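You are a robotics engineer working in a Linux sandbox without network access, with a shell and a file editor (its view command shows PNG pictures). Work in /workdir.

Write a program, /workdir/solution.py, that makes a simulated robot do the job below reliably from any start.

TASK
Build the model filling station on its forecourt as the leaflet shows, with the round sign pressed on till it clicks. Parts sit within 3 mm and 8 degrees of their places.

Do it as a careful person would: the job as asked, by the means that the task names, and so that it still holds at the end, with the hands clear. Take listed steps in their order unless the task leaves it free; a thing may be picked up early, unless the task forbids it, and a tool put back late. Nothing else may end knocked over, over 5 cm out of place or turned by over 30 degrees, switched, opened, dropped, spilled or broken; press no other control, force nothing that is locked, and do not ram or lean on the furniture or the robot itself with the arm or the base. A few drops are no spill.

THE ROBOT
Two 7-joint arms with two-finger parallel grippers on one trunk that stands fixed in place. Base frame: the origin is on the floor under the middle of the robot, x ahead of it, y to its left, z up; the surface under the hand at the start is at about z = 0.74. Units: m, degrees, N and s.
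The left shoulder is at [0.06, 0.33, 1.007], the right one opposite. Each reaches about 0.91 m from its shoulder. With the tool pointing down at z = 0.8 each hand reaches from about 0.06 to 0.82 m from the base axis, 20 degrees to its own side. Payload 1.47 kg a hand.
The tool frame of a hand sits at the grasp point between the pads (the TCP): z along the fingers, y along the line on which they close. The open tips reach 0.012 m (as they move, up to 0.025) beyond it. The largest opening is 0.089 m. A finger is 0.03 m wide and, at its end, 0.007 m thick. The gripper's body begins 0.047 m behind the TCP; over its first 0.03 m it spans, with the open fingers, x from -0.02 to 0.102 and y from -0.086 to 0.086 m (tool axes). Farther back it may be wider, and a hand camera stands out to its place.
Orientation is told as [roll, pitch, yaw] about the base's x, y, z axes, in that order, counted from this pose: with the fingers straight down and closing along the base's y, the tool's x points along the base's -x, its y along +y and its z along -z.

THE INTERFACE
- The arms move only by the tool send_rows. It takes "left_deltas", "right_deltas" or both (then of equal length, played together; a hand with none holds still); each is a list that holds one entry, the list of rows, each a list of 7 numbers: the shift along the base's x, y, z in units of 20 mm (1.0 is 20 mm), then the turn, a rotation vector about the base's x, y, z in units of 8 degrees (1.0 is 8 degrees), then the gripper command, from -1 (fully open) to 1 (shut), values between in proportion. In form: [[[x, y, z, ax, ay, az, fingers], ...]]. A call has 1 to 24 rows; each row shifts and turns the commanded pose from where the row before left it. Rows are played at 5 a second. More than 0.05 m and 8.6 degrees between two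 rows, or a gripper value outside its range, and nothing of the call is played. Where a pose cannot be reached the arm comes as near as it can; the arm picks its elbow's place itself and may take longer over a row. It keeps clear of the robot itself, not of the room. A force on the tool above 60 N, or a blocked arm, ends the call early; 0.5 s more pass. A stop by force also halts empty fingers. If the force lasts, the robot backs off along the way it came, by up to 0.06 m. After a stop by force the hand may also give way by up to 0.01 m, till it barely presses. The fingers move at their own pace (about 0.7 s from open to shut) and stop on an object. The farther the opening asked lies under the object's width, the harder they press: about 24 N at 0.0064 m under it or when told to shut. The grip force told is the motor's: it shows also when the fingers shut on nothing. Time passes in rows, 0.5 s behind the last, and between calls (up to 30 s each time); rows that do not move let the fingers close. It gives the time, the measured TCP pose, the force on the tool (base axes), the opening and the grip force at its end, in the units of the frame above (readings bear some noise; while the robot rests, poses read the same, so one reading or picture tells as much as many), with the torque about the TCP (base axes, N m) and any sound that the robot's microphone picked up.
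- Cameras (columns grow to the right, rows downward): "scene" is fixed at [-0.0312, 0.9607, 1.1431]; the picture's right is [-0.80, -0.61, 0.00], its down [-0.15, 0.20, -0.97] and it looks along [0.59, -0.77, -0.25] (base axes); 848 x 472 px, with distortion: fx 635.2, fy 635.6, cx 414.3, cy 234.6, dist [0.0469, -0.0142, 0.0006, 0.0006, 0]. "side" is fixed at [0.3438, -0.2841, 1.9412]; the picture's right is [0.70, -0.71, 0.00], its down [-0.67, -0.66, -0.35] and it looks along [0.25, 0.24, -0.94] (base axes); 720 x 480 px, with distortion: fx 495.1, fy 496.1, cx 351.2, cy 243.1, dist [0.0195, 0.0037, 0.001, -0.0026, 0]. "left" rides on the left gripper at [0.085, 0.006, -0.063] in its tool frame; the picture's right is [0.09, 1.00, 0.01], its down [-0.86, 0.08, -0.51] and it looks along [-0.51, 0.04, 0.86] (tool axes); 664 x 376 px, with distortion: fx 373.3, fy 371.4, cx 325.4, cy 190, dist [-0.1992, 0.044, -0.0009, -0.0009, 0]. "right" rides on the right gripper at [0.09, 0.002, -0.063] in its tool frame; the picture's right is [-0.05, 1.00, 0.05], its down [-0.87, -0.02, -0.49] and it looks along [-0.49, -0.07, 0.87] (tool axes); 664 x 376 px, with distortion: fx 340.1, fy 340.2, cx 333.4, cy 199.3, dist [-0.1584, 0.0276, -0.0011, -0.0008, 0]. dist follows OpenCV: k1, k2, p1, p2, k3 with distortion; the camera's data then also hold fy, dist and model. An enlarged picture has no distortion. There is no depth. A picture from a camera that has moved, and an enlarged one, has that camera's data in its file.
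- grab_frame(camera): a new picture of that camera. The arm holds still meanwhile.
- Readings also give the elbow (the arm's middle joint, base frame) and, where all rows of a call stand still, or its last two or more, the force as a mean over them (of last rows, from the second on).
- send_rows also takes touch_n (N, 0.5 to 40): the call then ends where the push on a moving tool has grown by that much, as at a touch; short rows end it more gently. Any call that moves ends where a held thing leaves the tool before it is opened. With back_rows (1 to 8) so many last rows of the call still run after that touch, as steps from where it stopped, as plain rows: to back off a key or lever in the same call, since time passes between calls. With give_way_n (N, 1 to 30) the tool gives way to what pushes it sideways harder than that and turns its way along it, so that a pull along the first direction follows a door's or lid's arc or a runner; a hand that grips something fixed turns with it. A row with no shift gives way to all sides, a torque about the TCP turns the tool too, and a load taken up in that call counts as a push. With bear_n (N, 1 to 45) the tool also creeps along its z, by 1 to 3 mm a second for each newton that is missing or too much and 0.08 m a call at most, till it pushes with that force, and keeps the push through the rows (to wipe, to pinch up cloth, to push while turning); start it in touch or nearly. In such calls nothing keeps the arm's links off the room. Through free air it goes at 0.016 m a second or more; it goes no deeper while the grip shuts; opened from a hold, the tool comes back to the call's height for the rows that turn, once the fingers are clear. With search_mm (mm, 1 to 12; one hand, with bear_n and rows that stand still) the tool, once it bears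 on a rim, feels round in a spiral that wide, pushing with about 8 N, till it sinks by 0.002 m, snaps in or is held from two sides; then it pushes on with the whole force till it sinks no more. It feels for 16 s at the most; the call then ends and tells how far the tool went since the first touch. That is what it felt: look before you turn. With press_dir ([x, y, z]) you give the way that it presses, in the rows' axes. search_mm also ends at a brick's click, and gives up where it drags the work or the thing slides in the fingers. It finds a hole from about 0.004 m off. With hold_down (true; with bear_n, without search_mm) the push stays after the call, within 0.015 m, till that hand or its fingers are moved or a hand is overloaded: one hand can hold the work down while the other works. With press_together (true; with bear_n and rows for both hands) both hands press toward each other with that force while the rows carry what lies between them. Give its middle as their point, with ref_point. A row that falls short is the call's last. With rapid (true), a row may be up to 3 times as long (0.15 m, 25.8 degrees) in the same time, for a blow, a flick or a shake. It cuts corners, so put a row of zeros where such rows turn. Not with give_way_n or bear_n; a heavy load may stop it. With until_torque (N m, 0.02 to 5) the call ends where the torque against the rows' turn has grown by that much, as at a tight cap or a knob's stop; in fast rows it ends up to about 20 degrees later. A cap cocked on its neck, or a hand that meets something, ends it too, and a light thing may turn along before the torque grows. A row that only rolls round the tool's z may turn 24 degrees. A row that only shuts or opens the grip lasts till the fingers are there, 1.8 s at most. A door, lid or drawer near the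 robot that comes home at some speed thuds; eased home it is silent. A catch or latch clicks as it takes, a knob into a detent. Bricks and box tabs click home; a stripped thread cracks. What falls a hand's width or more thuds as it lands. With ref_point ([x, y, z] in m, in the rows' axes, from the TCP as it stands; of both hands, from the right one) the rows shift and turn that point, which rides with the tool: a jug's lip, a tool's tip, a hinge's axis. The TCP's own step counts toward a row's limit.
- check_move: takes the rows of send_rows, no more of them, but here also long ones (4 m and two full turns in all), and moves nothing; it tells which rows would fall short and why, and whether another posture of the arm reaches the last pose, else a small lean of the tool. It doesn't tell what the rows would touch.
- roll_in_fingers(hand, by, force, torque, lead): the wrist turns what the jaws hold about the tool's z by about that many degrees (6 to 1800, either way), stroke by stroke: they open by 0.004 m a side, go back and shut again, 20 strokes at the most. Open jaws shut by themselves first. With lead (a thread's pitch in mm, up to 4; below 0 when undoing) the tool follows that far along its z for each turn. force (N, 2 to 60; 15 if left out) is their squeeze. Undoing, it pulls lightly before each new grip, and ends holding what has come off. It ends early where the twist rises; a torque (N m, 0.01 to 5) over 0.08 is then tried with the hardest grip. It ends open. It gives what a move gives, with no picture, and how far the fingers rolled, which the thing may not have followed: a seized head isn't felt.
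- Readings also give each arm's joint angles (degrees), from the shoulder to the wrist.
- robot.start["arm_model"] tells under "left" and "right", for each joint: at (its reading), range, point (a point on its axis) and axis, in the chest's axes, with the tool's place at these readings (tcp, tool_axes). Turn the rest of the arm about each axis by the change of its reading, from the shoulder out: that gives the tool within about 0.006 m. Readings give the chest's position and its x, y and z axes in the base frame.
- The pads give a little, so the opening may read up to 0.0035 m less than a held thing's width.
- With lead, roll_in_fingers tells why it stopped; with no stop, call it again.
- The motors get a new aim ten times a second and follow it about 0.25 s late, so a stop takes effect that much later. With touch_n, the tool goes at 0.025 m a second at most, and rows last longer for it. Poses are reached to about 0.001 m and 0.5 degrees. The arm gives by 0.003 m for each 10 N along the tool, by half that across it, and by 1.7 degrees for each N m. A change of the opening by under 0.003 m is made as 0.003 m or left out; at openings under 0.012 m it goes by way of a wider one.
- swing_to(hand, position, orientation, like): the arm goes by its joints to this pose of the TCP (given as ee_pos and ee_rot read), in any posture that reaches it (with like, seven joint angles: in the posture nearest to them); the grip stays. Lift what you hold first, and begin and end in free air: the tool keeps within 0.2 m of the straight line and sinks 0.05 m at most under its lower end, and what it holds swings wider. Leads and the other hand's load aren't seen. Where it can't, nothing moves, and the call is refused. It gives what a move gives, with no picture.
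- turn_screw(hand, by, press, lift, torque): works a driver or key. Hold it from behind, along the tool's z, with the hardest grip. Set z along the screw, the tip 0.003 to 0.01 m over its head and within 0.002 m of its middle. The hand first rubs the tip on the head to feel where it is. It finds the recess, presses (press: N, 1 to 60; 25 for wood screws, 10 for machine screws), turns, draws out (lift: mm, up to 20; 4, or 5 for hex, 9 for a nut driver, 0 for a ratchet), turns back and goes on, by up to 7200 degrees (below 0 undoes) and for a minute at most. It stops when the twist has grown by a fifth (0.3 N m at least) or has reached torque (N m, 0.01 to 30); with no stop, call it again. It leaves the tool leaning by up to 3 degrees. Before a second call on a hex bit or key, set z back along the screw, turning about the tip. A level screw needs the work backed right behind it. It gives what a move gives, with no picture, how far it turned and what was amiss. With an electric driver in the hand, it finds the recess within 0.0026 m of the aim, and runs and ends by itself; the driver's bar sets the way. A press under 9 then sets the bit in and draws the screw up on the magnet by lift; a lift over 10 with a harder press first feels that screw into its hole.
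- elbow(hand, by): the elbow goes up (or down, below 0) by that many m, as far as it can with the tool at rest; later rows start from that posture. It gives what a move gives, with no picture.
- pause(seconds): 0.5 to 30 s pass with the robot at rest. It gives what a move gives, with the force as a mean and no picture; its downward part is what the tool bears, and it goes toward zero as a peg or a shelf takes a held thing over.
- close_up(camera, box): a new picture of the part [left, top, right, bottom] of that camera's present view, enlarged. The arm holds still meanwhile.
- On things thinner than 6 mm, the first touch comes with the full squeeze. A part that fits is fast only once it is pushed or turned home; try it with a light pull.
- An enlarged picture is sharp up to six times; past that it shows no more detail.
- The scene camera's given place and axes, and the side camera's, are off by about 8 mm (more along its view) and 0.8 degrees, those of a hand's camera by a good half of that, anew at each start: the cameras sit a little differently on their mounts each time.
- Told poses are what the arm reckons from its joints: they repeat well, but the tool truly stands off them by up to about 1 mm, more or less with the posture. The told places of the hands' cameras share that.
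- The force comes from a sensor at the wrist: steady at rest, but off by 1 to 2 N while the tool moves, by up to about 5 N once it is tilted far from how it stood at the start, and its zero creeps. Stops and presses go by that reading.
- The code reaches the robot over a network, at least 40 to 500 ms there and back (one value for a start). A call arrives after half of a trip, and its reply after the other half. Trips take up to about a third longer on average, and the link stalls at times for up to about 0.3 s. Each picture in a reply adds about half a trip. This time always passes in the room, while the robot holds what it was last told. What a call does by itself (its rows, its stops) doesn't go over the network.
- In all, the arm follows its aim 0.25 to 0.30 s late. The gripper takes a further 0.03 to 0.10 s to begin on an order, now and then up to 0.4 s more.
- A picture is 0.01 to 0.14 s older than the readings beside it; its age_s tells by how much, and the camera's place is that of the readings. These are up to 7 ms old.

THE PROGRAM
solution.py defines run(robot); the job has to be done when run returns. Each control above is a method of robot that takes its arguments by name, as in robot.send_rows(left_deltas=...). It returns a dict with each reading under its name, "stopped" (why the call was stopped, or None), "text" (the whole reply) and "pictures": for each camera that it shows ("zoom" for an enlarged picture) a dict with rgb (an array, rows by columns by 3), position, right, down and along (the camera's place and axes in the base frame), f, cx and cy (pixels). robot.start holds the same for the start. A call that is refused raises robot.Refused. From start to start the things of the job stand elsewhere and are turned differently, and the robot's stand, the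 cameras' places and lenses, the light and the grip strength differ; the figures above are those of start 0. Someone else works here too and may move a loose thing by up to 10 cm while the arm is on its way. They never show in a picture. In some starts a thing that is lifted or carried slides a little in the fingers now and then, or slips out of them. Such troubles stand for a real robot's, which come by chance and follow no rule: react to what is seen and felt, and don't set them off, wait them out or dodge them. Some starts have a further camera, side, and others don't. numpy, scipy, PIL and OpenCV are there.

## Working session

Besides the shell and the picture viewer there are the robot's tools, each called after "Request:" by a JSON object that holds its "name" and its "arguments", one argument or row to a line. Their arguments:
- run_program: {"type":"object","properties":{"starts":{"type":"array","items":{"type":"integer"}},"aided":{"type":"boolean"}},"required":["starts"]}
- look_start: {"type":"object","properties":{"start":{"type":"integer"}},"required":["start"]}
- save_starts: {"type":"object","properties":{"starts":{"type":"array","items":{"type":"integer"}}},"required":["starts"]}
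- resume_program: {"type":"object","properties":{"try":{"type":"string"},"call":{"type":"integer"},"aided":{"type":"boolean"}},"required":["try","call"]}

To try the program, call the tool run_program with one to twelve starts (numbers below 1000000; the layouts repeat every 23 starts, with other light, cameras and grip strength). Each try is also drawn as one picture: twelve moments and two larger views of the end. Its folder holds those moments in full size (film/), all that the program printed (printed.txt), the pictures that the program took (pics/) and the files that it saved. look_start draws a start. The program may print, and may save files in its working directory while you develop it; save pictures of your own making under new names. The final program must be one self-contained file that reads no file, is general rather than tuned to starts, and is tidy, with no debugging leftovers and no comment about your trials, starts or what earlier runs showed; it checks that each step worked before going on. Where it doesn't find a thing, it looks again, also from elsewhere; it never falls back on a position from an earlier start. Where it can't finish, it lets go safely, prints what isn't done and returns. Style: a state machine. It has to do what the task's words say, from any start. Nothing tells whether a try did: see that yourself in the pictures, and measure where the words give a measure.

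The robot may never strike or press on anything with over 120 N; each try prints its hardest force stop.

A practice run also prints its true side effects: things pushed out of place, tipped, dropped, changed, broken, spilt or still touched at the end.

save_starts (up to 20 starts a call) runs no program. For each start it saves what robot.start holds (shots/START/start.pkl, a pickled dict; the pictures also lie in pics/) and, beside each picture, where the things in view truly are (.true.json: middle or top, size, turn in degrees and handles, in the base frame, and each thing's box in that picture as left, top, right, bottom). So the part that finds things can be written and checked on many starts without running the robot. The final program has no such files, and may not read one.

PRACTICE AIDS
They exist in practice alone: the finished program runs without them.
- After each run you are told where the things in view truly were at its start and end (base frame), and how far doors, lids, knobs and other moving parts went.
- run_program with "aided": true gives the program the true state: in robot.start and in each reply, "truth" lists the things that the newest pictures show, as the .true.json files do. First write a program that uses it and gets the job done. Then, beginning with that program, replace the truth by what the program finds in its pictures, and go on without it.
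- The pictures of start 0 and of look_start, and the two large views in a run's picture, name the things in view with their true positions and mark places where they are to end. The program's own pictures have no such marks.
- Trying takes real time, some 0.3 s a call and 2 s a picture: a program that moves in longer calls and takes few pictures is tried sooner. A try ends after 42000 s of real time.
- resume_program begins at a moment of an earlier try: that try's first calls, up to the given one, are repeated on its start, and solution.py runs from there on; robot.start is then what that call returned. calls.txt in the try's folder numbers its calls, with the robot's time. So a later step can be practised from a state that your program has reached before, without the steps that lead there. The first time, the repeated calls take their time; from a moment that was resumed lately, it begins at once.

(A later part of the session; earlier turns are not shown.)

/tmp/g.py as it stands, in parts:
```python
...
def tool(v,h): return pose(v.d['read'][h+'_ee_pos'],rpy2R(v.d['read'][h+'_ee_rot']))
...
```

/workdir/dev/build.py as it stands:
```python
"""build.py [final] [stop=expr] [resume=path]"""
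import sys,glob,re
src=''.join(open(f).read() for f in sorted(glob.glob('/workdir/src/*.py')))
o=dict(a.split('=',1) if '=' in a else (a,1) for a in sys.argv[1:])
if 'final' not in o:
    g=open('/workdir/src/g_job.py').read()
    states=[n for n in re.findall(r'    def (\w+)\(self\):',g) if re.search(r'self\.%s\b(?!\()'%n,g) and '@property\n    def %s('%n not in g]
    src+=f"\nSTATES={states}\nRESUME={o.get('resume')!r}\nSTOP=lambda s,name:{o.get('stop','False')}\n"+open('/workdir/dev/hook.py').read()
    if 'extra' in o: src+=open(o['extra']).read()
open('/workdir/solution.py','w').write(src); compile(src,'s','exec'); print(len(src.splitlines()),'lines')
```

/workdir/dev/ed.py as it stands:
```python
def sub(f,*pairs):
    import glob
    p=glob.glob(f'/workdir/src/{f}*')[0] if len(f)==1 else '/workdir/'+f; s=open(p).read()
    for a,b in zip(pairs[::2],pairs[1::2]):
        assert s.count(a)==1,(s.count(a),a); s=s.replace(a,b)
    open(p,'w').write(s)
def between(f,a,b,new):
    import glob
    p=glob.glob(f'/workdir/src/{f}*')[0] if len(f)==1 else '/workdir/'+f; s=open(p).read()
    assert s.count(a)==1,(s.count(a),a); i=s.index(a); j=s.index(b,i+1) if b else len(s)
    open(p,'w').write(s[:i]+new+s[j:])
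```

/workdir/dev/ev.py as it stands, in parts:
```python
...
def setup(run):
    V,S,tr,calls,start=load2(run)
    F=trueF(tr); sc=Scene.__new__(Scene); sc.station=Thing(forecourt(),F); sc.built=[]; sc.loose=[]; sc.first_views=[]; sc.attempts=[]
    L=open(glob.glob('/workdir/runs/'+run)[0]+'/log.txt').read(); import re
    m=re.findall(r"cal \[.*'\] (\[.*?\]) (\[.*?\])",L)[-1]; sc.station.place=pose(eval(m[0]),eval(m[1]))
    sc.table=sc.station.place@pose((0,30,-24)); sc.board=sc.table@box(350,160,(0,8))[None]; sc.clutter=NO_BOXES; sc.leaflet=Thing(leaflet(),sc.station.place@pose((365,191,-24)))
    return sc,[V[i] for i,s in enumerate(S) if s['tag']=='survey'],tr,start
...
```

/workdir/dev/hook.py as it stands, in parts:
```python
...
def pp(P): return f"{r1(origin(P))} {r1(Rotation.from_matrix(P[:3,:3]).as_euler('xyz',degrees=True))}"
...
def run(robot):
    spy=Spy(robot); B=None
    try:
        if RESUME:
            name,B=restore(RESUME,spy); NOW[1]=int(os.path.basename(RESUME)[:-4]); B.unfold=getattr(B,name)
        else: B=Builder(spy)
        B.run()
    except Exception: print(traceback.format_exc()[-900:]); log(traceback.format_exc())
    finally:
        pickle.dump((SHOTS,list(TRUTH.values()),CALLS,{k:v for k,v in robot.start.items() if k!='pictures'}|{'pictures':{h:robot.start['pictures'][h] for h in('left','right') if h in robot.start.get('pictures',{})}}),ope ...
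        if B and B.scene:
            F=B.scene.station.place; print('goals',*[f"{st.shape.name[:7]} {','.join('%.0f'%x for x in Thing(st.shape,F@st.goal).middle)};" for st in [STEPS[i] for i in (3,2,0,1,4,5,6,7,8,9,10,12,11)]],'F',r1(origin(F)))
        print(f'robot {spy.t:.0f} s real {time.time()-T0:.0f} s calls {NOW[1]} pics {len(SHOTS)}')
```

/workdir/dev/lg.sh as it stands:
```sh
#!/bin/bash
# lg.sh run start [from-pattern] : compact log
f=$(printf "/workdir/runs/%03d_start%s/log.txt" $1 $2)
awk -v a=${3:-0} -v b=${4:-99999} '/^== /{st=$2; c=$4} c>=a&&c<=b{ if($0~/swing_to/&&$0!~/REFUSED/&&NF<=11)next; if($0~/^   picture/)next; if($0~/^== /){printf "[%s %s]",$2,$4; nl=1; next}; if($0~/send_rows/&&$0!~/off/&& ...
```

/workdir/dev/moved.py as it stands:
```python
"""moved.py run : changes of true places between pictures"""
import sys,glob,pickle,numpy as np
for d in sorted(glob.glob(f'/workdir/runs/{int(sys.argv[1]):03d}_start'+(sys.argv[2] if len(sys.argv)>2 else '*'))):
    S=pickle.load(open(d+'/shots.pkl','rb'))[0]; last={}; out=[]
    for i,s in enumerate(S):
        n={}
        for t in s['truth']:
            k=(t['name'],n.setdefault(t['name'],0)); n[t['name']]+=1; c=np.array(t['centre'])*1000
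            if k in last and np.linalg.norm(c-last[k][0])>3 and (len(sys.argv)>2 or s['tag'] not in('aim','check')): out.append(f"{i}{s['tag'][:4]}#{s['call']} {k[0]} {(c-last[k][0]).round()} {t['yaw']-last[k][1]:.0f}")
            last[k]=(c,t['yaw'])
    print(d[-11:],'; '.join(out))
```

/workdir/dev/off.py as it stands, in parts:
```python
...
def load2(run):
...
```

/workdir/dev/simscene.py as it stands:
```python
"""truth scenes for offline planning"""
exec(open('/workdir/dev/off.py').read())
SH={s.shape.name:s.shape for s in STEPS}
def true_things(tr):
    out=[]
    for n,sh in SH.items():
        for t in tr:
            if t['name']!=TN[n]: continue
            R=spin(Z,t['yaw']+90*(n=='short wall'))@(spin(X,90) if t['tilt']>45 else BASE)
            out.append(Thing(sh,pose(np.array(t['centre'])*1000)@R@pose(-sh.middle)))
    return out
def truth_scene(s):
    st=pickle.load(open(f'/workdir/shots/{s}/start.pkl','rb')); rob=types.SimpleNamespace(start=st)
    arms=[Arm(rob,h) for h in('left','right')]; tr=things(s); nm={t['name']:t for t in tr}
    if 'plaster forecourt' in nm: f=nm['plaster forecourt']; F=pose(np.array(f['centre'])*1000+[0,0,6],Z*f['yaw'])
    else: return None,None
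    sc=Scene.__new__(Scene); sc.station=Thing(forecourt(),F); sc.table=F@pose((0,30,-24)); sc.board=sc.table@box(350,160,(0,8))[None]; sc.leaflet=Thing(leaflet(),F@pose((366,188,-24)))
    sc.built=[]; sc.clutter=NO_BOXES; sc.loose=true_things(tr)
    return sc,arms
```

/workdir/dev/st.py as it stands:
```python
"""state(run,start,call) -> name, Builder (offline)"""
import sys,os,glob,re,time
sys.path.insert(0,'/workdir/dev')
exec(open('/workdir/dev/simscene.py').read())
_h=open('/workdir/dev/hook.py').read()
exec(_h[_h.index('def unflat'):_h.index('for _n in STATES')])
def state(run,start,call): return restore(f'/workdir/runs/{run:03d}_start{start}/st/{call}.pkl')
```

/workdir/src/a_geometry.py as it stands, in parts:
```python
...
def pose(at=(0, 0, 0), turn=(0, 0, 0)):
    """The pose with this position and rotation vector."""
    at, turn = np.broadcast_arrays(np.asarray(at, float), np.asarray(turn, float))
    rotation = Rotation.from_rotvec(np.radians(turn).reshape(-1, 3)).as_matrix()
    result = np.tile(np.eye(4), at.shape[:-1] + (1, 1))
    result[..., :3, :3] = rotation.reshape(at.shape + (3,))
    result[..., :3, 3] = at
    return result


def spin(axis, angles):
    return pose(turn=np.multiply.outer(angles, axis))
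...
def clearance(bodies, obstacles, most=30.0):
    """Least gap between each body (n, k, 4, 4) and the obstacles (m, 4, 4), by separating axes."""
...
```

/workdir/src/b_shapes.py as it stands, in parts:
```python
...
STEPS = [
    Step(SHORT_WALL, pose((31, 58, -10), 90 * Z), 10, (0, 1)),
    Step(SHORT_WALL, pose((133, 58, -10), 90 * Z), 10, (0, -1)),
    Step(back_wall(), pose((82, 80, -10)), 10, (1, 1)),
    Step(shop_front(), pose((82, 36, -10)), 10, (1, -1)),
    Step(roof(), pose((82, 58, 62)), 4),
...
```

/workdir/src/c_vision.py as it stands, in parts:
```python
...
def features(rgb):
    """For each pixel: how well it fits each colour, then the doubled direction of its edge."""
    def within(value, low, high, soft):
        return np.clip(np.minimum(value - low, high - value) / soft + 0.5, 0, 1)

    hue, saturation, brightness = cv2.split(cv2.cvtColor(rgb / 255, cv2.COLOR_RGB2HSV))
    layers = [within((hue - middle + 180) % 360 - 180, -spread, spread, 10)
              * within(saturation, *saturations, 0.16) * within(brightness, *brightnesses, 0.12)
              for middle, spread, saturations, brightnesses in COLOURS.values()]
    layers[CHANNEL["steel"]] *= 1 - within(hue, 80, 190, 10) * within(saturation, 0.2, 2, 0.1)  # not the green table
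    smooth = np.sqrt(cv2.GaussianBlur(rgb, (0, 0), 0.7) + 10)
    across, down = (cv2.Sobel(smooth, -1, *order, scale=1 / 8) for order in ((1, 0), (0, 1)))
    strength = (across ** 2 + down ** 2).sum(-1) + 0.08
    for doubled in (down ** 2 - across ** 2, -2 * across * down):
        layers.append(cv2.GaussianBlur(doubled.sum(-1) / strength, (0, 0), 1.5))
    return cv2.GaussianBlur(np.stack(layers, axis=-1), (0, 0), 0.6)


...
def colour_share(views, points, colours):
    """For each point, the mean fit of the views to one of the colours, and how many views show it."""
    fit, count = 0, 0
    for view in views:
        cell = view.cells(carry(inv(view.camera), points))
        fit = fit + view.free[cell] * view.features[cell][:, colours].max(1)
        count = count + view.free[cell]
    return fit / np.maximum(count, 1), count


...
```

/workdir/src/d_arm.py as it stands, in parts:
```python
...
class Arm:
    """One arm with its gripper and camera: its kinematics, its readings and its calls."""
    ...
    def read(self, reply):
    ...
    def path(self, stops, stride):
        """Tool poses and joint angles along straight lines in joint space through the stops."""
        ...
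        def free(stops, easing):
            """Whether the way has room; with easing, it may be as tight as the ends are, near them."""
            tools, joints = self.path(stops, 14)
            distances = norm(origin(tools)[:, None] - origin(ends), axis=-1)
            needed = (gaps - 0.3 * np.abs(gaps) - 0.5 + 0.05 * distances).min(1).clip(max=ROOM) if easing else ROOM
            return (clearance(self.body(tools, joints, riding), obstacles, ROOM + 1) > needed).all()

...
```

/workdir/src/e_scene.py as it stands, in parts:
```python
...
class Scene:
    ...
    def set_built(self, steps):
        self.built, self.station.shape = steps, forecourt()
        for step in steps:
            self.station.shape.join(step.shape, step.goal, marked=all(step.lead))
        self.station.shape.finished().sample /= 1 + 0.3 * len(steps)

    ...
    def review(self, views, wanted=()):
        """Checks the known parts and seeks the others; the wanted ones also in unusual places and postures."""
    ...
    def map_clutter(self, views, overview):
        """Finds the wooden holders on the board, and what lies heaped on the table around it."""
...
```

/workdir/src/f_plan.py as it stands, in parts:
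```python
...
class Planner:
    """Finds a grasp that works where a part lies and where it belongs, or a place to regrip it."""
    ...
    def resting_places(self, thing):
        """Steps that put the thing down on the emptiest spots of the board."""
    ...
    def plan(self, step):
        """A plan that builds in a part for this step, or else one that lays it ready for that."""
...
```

Request:
{"name": "run_program", "arguments": {
  "starts": [48,53,29,31,32,34,35,37,38,39,40,41],
  "aided": true
}}

```text
start 48: the simulator could not run this start; take another

start 53: the simulator could not run this start; take another

start 29: the program did not end by itself; ended at 158 s after 65 calls; force stops 0; side effects: none; picture: runs/033_start29/film.png
truly, at the start (base frame, m): shop front middle [0.748, 0.317, 0.796], turned 87.0 degrees; long shop wall middle [0.65, 0.323, 0.796], turned 91.0 degrees; short shop wall middle [0.687, 0.371, 0.796], turned -167.0 degrees; short shop wall middle [0.702, 0.295, 0.796], turned 169.0 degrees; shop roof middle [0.592, 0.306, 0.767], turned -98.0 degrees; red fuel pump middle [0.683, -0.197, 0.787], turned -2.0 degrees; green fuel pump middle [0.689, -0.152, 0.787], turned -25.0 degrees; canopy column middle [0.781, -0.154, 0.808], turned -75.0 degrees; canopy column middle [0.806, -0.193, 0.808], turned 93.0 degrees; station canopy middle [0.569, -0.218, 0.764], turned 120.0 degrees; sign pole middle [0.786, -0.237, 0.808], turned 80.0 degrees; model taxi middle [0.424, 0.284, 0.767], turned 70.0 degrees; round sign middle [0.686, -0.272, 0.764], turned -85.0 degrees; plaster forecourt middle [0.64, 0.059, 0.768], turned -85.0 degrees; blue project board middle [0.669, 0.062, 0.76],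 turned -85.0 degrees
truly, at the end (base frame, m): shop front middle [0.748, 0.317, 0.796], turned 87.0 degrees; long shop wall middle [0.65, 0.323, 0.796], turned 91.0 degrees; short shop wall middle [0.687, 0.371, 0.796], turned -167.0 degrees; short shop wall middle [0.702, 0.295, 0.796], turned 169.0 degrees; shop roof middle [0.592, 0.306, 0.767], turned -98.0 degrees; red fuel pump middle [0.683, -0.197, 0.787], turned -2.0 degrees; green fuel pump middle [0.689, -0.152, 0.787], turned -25.0 degrees; canopy column middle [0.781, -0.154, 0.808], turned -75.0 degrees; canopy column middle [0.806, -0.193, 0.808], turned 93.0 degrees; station canopy middle [0.569, -0.218, 0.764], turned 120.0 degrees; sign pole middle [0.786, -0.237, 0.808], turned 80.0 degrees; model taxi middle [0.424, 0.284, 0.767], turned 70.0 degrees; round sign middle [0.686, -0.272, 0.764], turned -85.0 degrees; model filling station leaflet middle [0.955, -0.281, 0.883], turned -85.0 degrees; blue project board middle [0.669, 0.062, 0.76], turned -85.0 degrees; plaster forecourt middle [0.64, 0.059, 0.768], turned -85.0 degrees

start 31: the program ran to its end; ended at 1655 s after 637 calls; force stops 0; side effects: none; picture: runs/033_start31/film.png
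truly, at the start (base frame, m): shop front middle [0.761, 0.245, 0.793], turned 90.0 degrees; long shop wall middle [0.673, 0.237, 0.793], turned 93.0 degrees; short shop wall middle [0.729, 0.27, 0.793], turned -168.0 degrees; short shop wall middle [0.708, 0.206, 0.793], turned 180.0 degrees; shop roof middle [0.576, 0.265, 0.765], turned -80.0 degrees; red fuel pump middle [0.643, -0.25, 0.785], turned -162.0 degrees; green fuel pump middle [0.674, -0.272, 0.785], turned 171.0 degrees; canopy column middle [0.73, -0.223, 0.806], turned 78.0 degrees; canopy column middle [0.731, -0.263, 0.806], turned 82.0 degrees; station canopy middle [0.469, -0.239, 0.761], turned -48.0 degrees; sign pole middle [0.764, -0.339, 0.805], turned 94.0 degrees; model taxi middle [0.466, 0.218, 0.768], turned -130.0 degrees; round sign middle [0.595, -0.348, 0.762], turned 150.0 degrees; plaster forecourt middle [0.605, -0.016, 0.765], turned -90.0 degrees
truly, at the end (base frame, m): shop front middle [0.641, -0.099, 0.799], turned -90.0 degrees; long shop wall middle [0.685, -0.099, 0.799], turned 90.0 degrees; short shop wall middle [0.664, -0.15, 0.799], turned -90.0 degrees; short shop wall middle [0.664, -0.047, 0.799], turned -90.0 degrees; shop roof middle [0.663, -0.098, 0.843], turned 90.0 degrees; red fuel pump middle [0.593, 0.044, 0.797], turned 90.0 degrees; green fuel pump middle [0.593, 0.004, 0.797], turned -90.0 degrees; canopy column middle [0.593, 0.084, 0.812], turned -90.0 degrees; canopy column middle [0.593, -0.036, 0.812], turned 90.0 degrees; station canopy middle [0.593, 0.023, 0.863], turned 90.0 degrees; sign pole middle [0.543, -0.134, 0.809], turned 90.0 degrees; model taxi middle [0.539, 0.023, 0.786], turned -90.0 degrees; round sign middle [0.543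, -0.134, 0.88], turned 90.0 degrees
bring: stopped (right hand): the held thing left the tool; the commanded pose is now the measured one
The filling station is built.
goals shop fr 641,-99,799; long wa 685,-99,799; short w 663,-48,799; short w 663,-150,799; roof 663,-99,843; red pum 594,43,797; green p 593,3,797; column 594,83,812; column 593,-37,812; canopy 593,23,863; pole 543,-135,809; taxi 539,23,787; sign 543,-135,879; F [605.4, -16.8, 771.4]
robot 1655 s real 2937 s calls 637 pics 152

start 32: the program ran to its end; ended at 1834 s after 692 calls; force stops 0; side effects: none; picture: runs/033_start32/film.png
truly, at the start (base frame, m): shop front middle [0.518, -0.218, 0.78], turned 85.0 degrees; long shop wall middle [0.588, -0.205, 0.78], turned 86.0 degrees; short shop wall middle [0.549, -0.252, 0.78], turned -8.0 degrees; short shop wall middle [0.56, -0.173, 0.78], turned -8.0 degrees; shop roof middle [0.667, -0.24, 0.751], turned -115.0 degrees; red fuel pump middle [0.709, 0.313, 0.771], turned 95.0 degrees; green fuel pump middle [0.668, 0.239, 0.771], turned 141.0 degrees; canopy column middle [0.583, 0.238, 0.792], turned -106.0 degrees; canopy column middle [0.588, 0.316, 0.792], turned -101.0 degrees; station canopy middle [0.846, 0.253, 0.748], turned 0.0 degrees; sign pole middle [0.622, 0.376, 0.792], turned -117.0 degrees; model taxi middle [0.756, -0.291, 0.758], turned -102.0 degrees; round sign middle [0.664, 0.387, 0.747], turned 30.0 degrees; model filling station leaflet middle [0.462, 0.435, 0.867], turned 82.0 degrees
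truly, at the end (base frame, m): shop front middle [0.669, 0.119, 0.786], turned 82.0 degrees; long shop wall middle [0.625, 0.126, 0.786], turned -98.0 degrees; short shop wall middle [0.639, 0.072, 0.786], turned 82.0 degrees; short shop wall middle [0.654, 0.173, 0.786], turned -98.0 degrees; shop roof middle [0.647, 0.122, 0.829], turned 82.0 degrees; red fuel pump middle [0.696, -0.028, 0.783], turned 82.0 degrees; green fuel pump middle [0.702, 0.012, 0.783], turned -98.0 degrees; canopy column middle [0.707, 0.051, 0.798], turned 172.0 degrees; canopy column middle [0.691, -0.068, 0.798], turned -98.0 degrees; station canopy middle [0.699, -0.009, 0.85], turned -98.0 degrees; sign pole middle [0.771, 0.141, 0.796], turned 82.0 degrees; model taxi middle [0.753, -0.017, 0.772], turned 82.0 degrees; round sign middle [0.771, 0.141, 0.866], turned 83.0 degrees; model filling station leaflet middle [0.462, 0.435, 0.867], turned 82.0 degrees
The filling station is built.
goals shop fr 669,119,786; long wa 626,125,786; short w 640,72,786; short w 655,173,786; roof 647,122,829; red pum 696,-29,784; green p 702,11,784; column 691,-68,798; column 708,51,798; canopy 699,-9,850; pole 771,141,796; taxi 753,-16,774; sign 771,141,866; F [693.0, 32.6, 758.0]
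robot 1834 s real 3174 s calls 692 pics 151

start 34: the program ran to its end; ended at 1812 s after 737 calls; force stops 0; side effects: none; picture: runs/033_start34/film.png
truly, at the start (base frame, m): shop front middle [0.732, 0.425, 0.794], turned 81.0 degrees; long shop wall middle [0.649, 0.419, 0.794], turned -90.0 degrees; short shop wall middle [0.685, 0.453, 0.794], turned 172.0 degrees; short shop wall middle [0.682, 0.376, 0.794], turned 179.0 degrees; shop roof middle [0.589, 0.4, 0.766], turned -82.0 degrees; red fuel pump middle [0.634, -0.048, 0.786], turned -83.0 degrees; green fuel pump middle [0.652, -0.096, 0.786], turned 64.0 degrees; canopy column middle [0.744, -0.053, 0.807], turned 88.0 degrees; canopy column middle [0.744, -0.108, 0.807], turned 3.0 degrees; station canopy middle [0.487, -0.115, 0.762], turned -74.0 degrees; sign pole middle [0.73, -0.181, 0.806], turned 76.0 degrees; model taxi middle [0.437, 0.419, 0.769], turned 23.0 degrees; round sign middle [0.674, -0.167, 0.763], turned -50.0 degrees; plaster forecourt middle [0.6, 0.157, 0.766], turned -90.0 degrees; blue project board middle [0.629, 0.157, 0.758], turned -90.0 degrees
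truly, at the end (base frame, m): shop front middle [0.635, 0.074, 0.8], turned -90.0 degrees; long shop wall middle [0.679, 0.074, 0.8], turned -90.0 degrees; short shop wall middle [0.658, 0.126, 0.8], turned 90.0 degrees; short shop wall middle [0.658, 0.024, 0.8], turned 90.0 degrees; shop roof middle [0.657, 0.074, 0.844], turned 90.0 degrees; red fuel pump middle [0.587, 0.217, 0.798], turned 90.0 degrees; green fuel pump middle [0.587, 0.176, 0.798], turned 90.0 degrees; canopy column middle [0.587, 0.137, 0.813], turned -180.0 degrees; canopy column middle [0.587, 0.257, 0.813], turned 90.0 degrees; station canopy middle [0.587, 0.197, 0.864], turned 90.0 degrees; sign pole middle [0.537, 0.038, 0.81], turned -90.0 degrees; model taxi middle [0.533, 0.197, 0.787], turned -90.0 degrees; round sign middle [0.537, 0.038, 0.881], turned 90.0 degrees
bring: stopped (left hand): the held thing left the tool; the commanded pose is now the measured one
The filling station is built.
goals shop fr 636,75,800; long wa 680,76,800; short w 658,126,800; short w 659,24,800; roof 658,75,843; red pum 587,217,798; green p 588,177,798; column 587,257,812; column 588,137,812; canopy 587,197,864; pole 539,38,810; taxi 533,196,788; sign 539,38,880; F [599.7, 156.9, 772.2]
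robot 1812 s real 3217 s calls 737 pics 166

start 35: the simulator could not run this start; take another

start 37: the program did not end by itself; ended at 99 s after 60 calls; force stops 0; side effects: none; picture: runs/033_start37/film.png
truly, at the start (base frame, m): shop front middle [0.767, 0.402, 0.796], turned -89.0 degrees; long shop wall middle [0.662, 0.4, 0.796], turned -89.0 degrees; short shop wall middle [0.713, 0.441, 0.796], turned -179.0 degrees; short shop wall middle [0.697, 0.341, 0.796], turned -175.0 degrees; shop roof middle [0.593, 0.37, 0.767], turned 107.0 degrees; red fuel pump middle [0.666, -0.136, 0.787], turned 128.0 degrees; green fuel pump middle [0.67, -0.094, 0.787], turned 100.0 degrees; canopy column middle [0.76, -0.047, 0.808], turned 98.0 degrees; canopy column middle [0.773, -0.105, 0.808], turned 21.0 degrees; station canopy middle [0.468, -0.136, 0.762], turned 40.0 degrees; sign pole middle [0.766, -0.158, 0.808], turned 95.0 degrees; model taxi middle [0.459, 0.459, 0.77], turned 30.0 degrees; round sign middle [0.637, -0.183, 0.764], turned -6.0 degrees
truly, at the end (base frame, m): shop front middle [0.767, 0.402, 0.796], turned -89.0 degrees; long shop wall middle [0.662, 0.4, 0.796], turned -89.0 degrees; short shop wall middle [0.713, 0.441, 0.796], turned -179.0 degrees; short shop wall middle [0.697, 0.341, 0.796], turned -175.0 degrees; shop roof middle [0.593, 0.37, 0.767], turned 107.0 degrees; red fuel pump middle [0.666, -0.136, 0.787], turned 128.0 degrees; green fuel pump middle [0.67, -0.094, 0.787], turned 100.0 degrees; canopy column middle [0.76, -0.047, 0.808], turned 98.0 degrees; canopy column middle [0.773, -0.105, 0.808], turned 21.0 degrees; station canopy middle [0.468, -0.136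, 0.762], turned 40.0 degrees; sign pole middle [0.766, -0.158, 0.808], turned 95.0 degrees; model taxi middle [0.459, 0.459, 0.77], turned 30.0 degrees; round sign middle [0.637, -0.183, 0.764], turned -6.0 degrees

start 38: the simulator could not run this start; take another

start 39: the simulator could not run this start; take another

start 40: the simulator could not run this start; take another

start 41: the program did not end by itself; ended at 87 s after 57 calls; force stops 0; side effects: none; picture: runs/033_start41/film.png
truly, at the start (base frame, m): shop front middle [0.49, -0.228, 0.793], turned -99.0 degrees; long shop wall middle [0.594, -0.243, 0.793], turned -99.0 degrees; short shop wall middle [0.556, -0.261, 0.793], turned -6.0 degrees; short shop wall middle [0.533, -0.173, 0.793], turned 150.0 degrees; shop roof middle [0.684, -0.234, 0.765], turned 29.0 degrees; red fuel pump middle [0.684, 0.273, 0.785], turned -103.0 degrees; green fuel pump middle [0.68, 0.229, 0.785], turned -81.0 degrees; canopy column middle [0.584, 0.213, 0.806], turned 174.0 degrees; canopy column middle [0.578, 0.292, 0.806], turned -99.0 degrees; station canopy middle [0.814, 0.337, 0.761], turned -176.0 degrees; sign pole middle [0.61, 0.357, 0.805], turned -91.0 degrees; model taxi middle [0.856, -0.265, 0.764], turned 109.0 degrees; round sign middle [0.624, 0.313, 0.762], turned 48.0 degrees; club t-shirt middle [0.383, 0.019, 0.784], its own corners (two of the hem, then the upper outer ends) [[0.401, 0.099, 0.749], [0.407, 0.016, 0.749], [0.285, 0.015, 0.75], [0.459, 0.068, 0.752]], the middle of its top edge [0.319, -0.065, 0.749], 17% lying open; model filling station leaflet middle [0.453, 0.412, 0.88], turned 81.0 degrees; blue project board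 middle [0.652, 0.013, 0.757], turned 81.0 degrees
truly, at the end (base frame, m): shop front middle [0.49, -0.228, 0.793], turned -99.0 degrees; long shop wall middle [0.594, -0.243, 0.793], turned -99.0 degrees; short shop wall middle [0.556, -0.261, 0.793], turned -6.0 degrees; short shop wall middle [0.533, -0.173, 0.793], turned 150.0 degrees; shop roof middle [0.684, -0.234, 0.765], turned 29.0 degrees; red fuel pump middle [0.684, 0.273, 0.785], turned -103.0 degrees; green fuel pump middle [0.68, 0.229, 0.785], turned -81.0 degrees; canopy column middle [0.584, 0.213, 0.806], turned 174.0 degrees; canopy column middle [0.578, 0.292, 0.806], turned -99.0 degrees; station canopy middle [0.814, 0.337, 0.761], turned -176.0 degrees; sign pole middle [0.61, 0.357, 0.805], turned -91.0 degrees; model taxi middle [0.856, -0.265, 0.764], turned 109.0 degrees; round sign middle [0.624, 0.313, 0.762], turned 48.0 degrees; plaster forecourt middle [0.682, 0.008, 0.765], turned 81.0 degrees; blue project board middle [0.652, 0.013, 0.757], turned 81.0 degrees; model filling station leaflet middle [0.453, 0.412, 0.88], turned 81.0 degrees
```

```bash
cd /workdir; free -m; cat /sys/fs/cgroup/memory.max /sys/fs/cgroup/memory.events 2>/dev/null; dmesg 2>/dev/null | tail -5 | cut -c1-200; ls runs | grep ^033 | tr '\n' ' '; for s in 29 37 41; do ls runs/033_start$s | tr '\n' ' '; tail -n 2 runs/033_start$s/log.txt | cut -c1-200; tail -n 3 runs/033_start$s/printed.txt; done; df -h /workdir /tmp | cat; ps aux --sort=-rss | head -5 | cut -c1-200
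```

```text
               total        used        free      shared  buff/cache   available
Mem:            3984         348        3554          13         306        3636
Swap:              0           0           0
033_start29 033_start31 033_start32 033_start34 033_start35 033_start37 033_start38 033_start39 033_start40 033_start41 033_start48 033_start53 calls.txt film film.png log.txt pics printed.txt solution.py st    picture 18 right
   #64 t147.9 swing_to r 0  dj 1 dp 0.7 w 88.8  
calls.txt film film.png log.txt pics printed.txt solution.py st    #59 t96.6 swing_to l 0  dj 0 dp 0.6 w 88.9  
   #60 t99.4 swing_to l 0  dj 1 dp 0.2 w 88.9  
calls.txt film film.png log.txt pics printed.txt solution.py st    picture 16 left
   #56 t86.5 swing_to l 0  dj 0 dp 1.1 w 88.7  
Filesystem      Size  Used Avail Use% Mounted on
/dev/vda        252G  3.7G   78G   5% /
/dev/vda        252G  3.7G   78G   5% /
USER       PID %CPU %MEM    VSZ   RSS TTY      STAT START   TIME COMMAND
root         1  0.4  0.3  65788 13592 ?        S<Ll 07:06   1:18 /process_api --firecracker-init --addr 0.0.0.0:2024 --max-ws-buffer-size 32768 --block-local-connections --log-vsock-port 5002 --contro
agent     4820  0.0  0.1   7112  4236 ?        R    11:39   0:00 ps aux --sort=-rss
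agent     4822  0.0  0.0   7696  3408 ?        S    11:39   0:00 cut -c1-200
```

```bash
cd /workdir && python3 - <<'EOF'
import sys; sys.path.insert(0,'dev')
from ed import *
sub('c','''    return cv2.GaussianBlur(np.stack(layers, axis=-1), (0, 0), 0.6)
''','''    return np.float16(cv2.GaussianBlur(np.stack(layers, axis=-1), (0, 0), 0.6))
''','fit = fit + view.free[cell] * view.features[cell][:, colours].max(1)','fit = fit + view.free[cell] * np.float32(view.features[cell][:, colours]).max(1)')
EOF
cat > tmp/a.py <<'EOF'
import sys,resource; sys.argv=['x']; __name__='x'
exec(open('/workdir/dev/ev.py').read())
m=lambda t:print(t,resource.getrusage(0).ru_maxrss//1000,round(time.process_time()),flush=True)
m('start'); sc,vs,tr,start=setup('023_start3'); m('views'); sc.review(vs); m('review'); sc.map_clutter(vs,[]); m('clutter')
rob=types.SimpleNamespace(start=start); arms=[Arm(rob,h) for h in('left','right')]; P=Planner(arms,sc); m('planner'); P.plan(STEPS[0]); m('plan'); P.resting_places(sc.loose[0]); m('rest'); sc.set_built(STEPS[:-1]); P.plan(STEPS[-1]); m('taxi')
EOF
python3 tmp/a.py | tr '\n' ';'; for s in 31 34; do grep -n -B7 '!!' runs/033_start$s/log.txt | cut -c1-150; python3 dev/moved.py 33 $s | tr ';' '\n' | grep -E "surv|choo|appr"; done; for s in 31 32 34; do grep -E "^== (missed|find_st|inspect|retry)|STAGE" runs/033_start$s/log.txt | cut -c1-40 | tr '\n' ';'; echo; done
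```

```text
start 89 1;views 290 2;review 475 67;clutter 475 67;planner 475 72;plan 475 78;rest 806 79;taxi 806 83;656-   #390 t1065.1 send_rows r 15 {'touch_n': 4} F [0.0, 0.1, 0.0] w 22.1  
657-   #391 t1066.5 send_rows r 1  F [-0.2, -0.1, -0.1] w 22.1  
658-   #392 t1068.1 send_rows r 1  F [0.0, -0.1, 0.1] w 12.2  
659-   #393 t1070.6 send_rows r 6  F [0.2, -0.2, -0.1] w 12.2  
660-== bring call 393 real 2255
661-   #394 t1075.2 send_rows r 13  F [0.1, 0.0, -0.2] w 12.2  
662-   #395 t1077.2 swing_to r 0  dj 91 dp 99.2 w 0.0 stopped (right hand): the held thing left the tool; the commanded pose is now the measured one [
663:!! Trouble('stopped (right hand): the held thing left the tool; the commanded pose is now the measured one')
 92surv#400 canopy column [-99.   4.   0.] -7
1008-   #634 t1568.9 send_rows l 16 {'touch_n': 4} F [0.1, -0.2, 0.4] w 52.5  
1009-   #635 t1570.2 send_rows l 1  F [0.3, -0.3, 0.4] w 52.5  
1010-   #636 t1572.2 send_rows l 1  F [0.5, -0.5, 0.5] w 42.1  
1011-   #637 t1574.5 send_rows l 6  F [0.3, 0.2, -0.5] w 42.1  
1012-== bring call 637 real 2942
1013-   #638 t1579.0 send_rows l 8  F [0.3, 0.4, -0.2] w 42.1  
1014-   #639 t1580.8 swing_to l 0  dj 58 dp 379.5 w 0.0 stopped (left hand): the held thing left the tool; the commanded pose is now the measured one 
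1015:!! Trouble('stopped (left hand): the held thing left the tool; the commanded pose is now the measured one')
 134choo#622 model taxi [  1.   0. -14.] 0
 138surv#645 model taxi [33. 73.  0.] 17
== inspect call 622 real 2900;
== inspect call 490 real 2579;   PLAN sign left w44.0 tilt 5/5 [9.2, 2;   PLAN taxi right w42.2 tilt 0/0 [11.0,;== inspect call 676 real 3136;
== missed call 350 real 2059;== retry call 352 real 2067;   PLAN taxi left w42.2 tilt 3/10 [2.5, ;== inspect call 721 real 3181;
```

```bash
cd /workdir && sed -n 662p runs/033_start31/log.txt | cut -c150-400; cat > tmp/a.py <<'EOF'
exec(open('/workdir/dev/st.py').read())
V,S,tr,calls,start=load2('033_start31')
for i in (90,91,92,93): print(i,S[i]['tag'],[(t['centre'],t['tilt']) for t in S[i]['truth'] if t['name']=='canopy column'])
n,B=state(33,31,395); print(pp(B.plan.arm.tool@inv(B.plan.grasp)))
n,B=state(33,34,639); print(pp(B.plan.arm.tool@inv(B.plan.grasp)),pp(B.plan.thing.place))
EOF
python3 tmp/a.py; dev/lg.sh 33 34 336 366 | cut -c1-130
```

```text
ard: thud']
90 choose [([0.593, 0.084, 0.812], 0), ([0.731, -0.263, 0.806], 0)]
91 approach [([0.593, 0.084, 0.812], 0), ([0.731, -0.263, 0.806], 0)]
92 survey [([0.593, 0.084, 0.812], 0), ([0.632, -0.259, 0.806], 0)]
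93 survey [([0.593, 0.084, 0.812], 0), ([0.632, -0.259, 0.806], 0)]
[ 629.3 -251.8  868.6] [ 0.2  1.5 71.1]
[599.  -17.6 906. ] [4.4 2.8 9. ] [ 551.1 -103.1  757.1] [-0.4 -0.3 -0.2]
[aim 336] locate forecourt [76] 0.86 [-0.8,0.3,-0.2] [0.0,-0.0,-0.2]
 locate forecourt [77] 0.85 [0.5,0.7,-0.2] [0.1,0.1,-0.1]
 locate green pump [76,77] 0.61 [0.0,-0.2,2.0] [-0.6,-1.4,0.3]
 locate green pump [76,77] 0.61 [-0.0,-0.2,2.0] [-0.5,-1.3,0.3]
 reconcile [-0.0,-0.0,-0.0] [0.0,-0.0,0.0] [-0.0,-0.0,0.1] [-0.1,0.0,0.0]
[lean_in 339] #340 r 4  off [6.0,-6.4,10.6] [4.2,4.2,-0.0] F [0.1,-0.0,0.4] w 14.0  
 #341 r 8 {touch_n: 2.5} off [-1.5,2.4,10.4] [4.2,4.2,-0.0] F [0.3,0.5,0.2] w 14.0  
 #342 r 1  off [-1.9,1.1,10.4] [4.2,4.1,-0.0] F [0.6,0.5,0.3] w 14.0  
 #343 r 1  off [-1.6,0.9,10.4] [4.0,3.7,0.1] F [0.4,0.2,0.1] w 14.0  
 #344 r 1  off [-1.2,2.1,10.4] [4.0,3.8,0.0] F [0.1,-0.0,0.1] w 14.0  
 #345 r 1  off [-1.6,0.8,10.5] [4.0,3.8,0.0] F [0.4,0.2,0.3] w 14.0  
 #346 r 8 {touch_n: 2} off [-1.1,1.2,10.1] [4.0,3.7,0.1] F [0.6,0.1,0.4] w 14.0 stopped in row 5 (right hand): the force on the to
 #347 r 13 {bear_n: 3,give_way_n: 2} off [-0.2,0.6,2.4] [4.0,4.2,-0.2] F [0.4,1.4,3.3] w 14.0  
 #348 r 4  off [-0.0,-0.1,3.9] [0.3,0.0,-0.0] F [0.9,-0.2,5.0] w 14.0  
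[seat 348] #349 r 7 {touch_n: 3.5} off [-0.1,-0.0,3.9] [0.3,0.0,-0.0] F [-0.3,0.9,1.3] w 14.0 stopped in row 4 (right hand): the f
 #350 r 8 {bear_n: 7,give_way_n: 1.5} off [-0.1,0.0,3.9] [-0.1,0.2,0.0] F [0.8,-0.6,6.6] w 14.0  
[missed 350] #351 r 7  off [0.2,-0.5,18.4] [-0.3,-0.2,-0.0] F [0.4,-0.6,0.3] w 14.0  
 #352 r 6  off [11.4,-10.1,25.3] [4.2,4.0,-0.0] F [0.3,0.2,0.6] w 14.0  
[retry 352][aim 352] #358 l 8 {touch_n: 6} F [0.6,-0.1,1.0] w 23.9  
 locate forecourt [78] 0.86 [-0.0,-0.3,0.1] [0.0,-0.0,-0.1]
 locate forecourt [79] 0.83 [-0.1,-0.7,0.2] [-0.2,0.0,0.0]
 locate green pump [78,79] 0.42 [1.6,-0.1,3.5] [-0.3,-4.2,-0.1]
 locate green pump [78,79] 0.42 [1.7,-0.1,3.5] [-0.2,-4.5,-0.0]
 locate green pump [78,79] 0.05 [1.5,-0.8,14.7] [0.1,7.3,0.2]
 locate green pump [78,79] 0.08 [-4.8,-0.0,19.7] [-0.2,-11.1,0.7]
 locate green pump [78,79] 0.41 [1.7,-0.1,3.5] [-0.3,40.5,-0.2]
 locate green pump [78,79] 0.42 [1.7,-0.1,3.5] [-0.3,25.5,-0.1]
 locate green pump [78,79] 0.42 [1.7,-0.1,3.6] [-0.3,10.5,-0.1]
 locate green pump [78,79] 0.42 [1.7,-0.1,3.6] [-0.2,-4.5,-0.0]
 locate green pump [78,79] 0.42 [1.7,-0.1,3.6] [-0.3,-19.5,0.0]
 locate green pump [78,79] 0.42 [1.7,-0.1,3.6] [-0.3,-34.4,0.1]
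 locate green pump [78,79] 0.04 [-18.1,-0.2,-0.3] [-0.1,-13.7,0.0]
 locate green pump [78,79] 0.09 [-2.7,0.8,-8.1] [0.0,6.9,-0.0]
 locate green pump [78,79] 0.09 [-28.8,0.1,-1.4] [0.1,6.9,0.1]
 reconcile [-0.0,0.0,0.0] [-0.0,-0.0,-0.0] [0.0,-0.0,0.1] [-0.0,-0.1,-0.0]
[bring 359][aim 364] locate forecourt [80] 0.86 [-0.1,-0.1,0.0] [0.0,-0.0,0.0]
 locate forecourt [81] 0.86 [1.4,0.8,-0.1] [0.1,-0.0,0.2]
 locate green pump [80,81] 0.51 [-0.7,0.3,-0.3] [-0.2,-0.4,0.1]
 locate green pump [80,81] 0.52 [-0.7,0.3,-0.3] [-0.1,-0.4,0.2]
 reconcile [-0.0,-0.0,0.0] [0.0,-0.0,0.0] [-0.0,-0.0,0.0] [-0.0,-0.0,0.0]
```

```bash
cd /workdir && python3 - <<'EOF'
import sys; sys.path.insert(0,'dev')
from ed import *
sub('a','''        return result
    size = norm(obstacles''','''        return result
    if bodies[..., 0, 0].size * (len(obstacles) + 20) > 300000:
        return np.concatenate([clearance(half, obstacles, most) for half in np.array_split(bodies, 2)])
    size = norm(obstacles''')
sub('dev/hook.py',"pics {len(SHOTS)}')","pics {len(SHOTS)} MB {__import__(\"resource\").getrusage(0).ru_maxrss//1000}')")
EOF
cat > tmp/a.py <<'EOF'
import sys,resource; sys.argv=['x']; __name__='x'
exec(open('/workdir/dev/ev.py').read())
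m=lambda t:print(t,resource.getrusage(0).ru_maxrss//1000,round(time.process_time()),flush=True)
m('start'); sc,vs,tr,start=setup('023_start3'); m('views'); sc.review(vs); m('review'); sc.map_clutter(vs,[]); m('clutter')
rob=types.SimpleNamespace(start=start); arms=[Arm(rob,h) for h in('left','right')]; P=Planner(arms,sc); m('planner'); P.plan(STEPS[0]); m('plan'); P.resting_places(sc.loose[0]); m('rest'); sc.set_built(STEPS[:-1]); P.plan(STEPS[-1]); m('taxi')
EOF
python3 tmp/a.py | tr '\n' ';'; python3 dev/build.py "stop=s.setbacks>5"; rm -rf runs/033_start{35,38,39,40,48,53,29,37,41}
```

```text
start 90 0;views 289 1;review 474 68;clutter 474 68;planner 474 73;plan 474 80;rest 474 81;taxi 474 84;2126 lines
```

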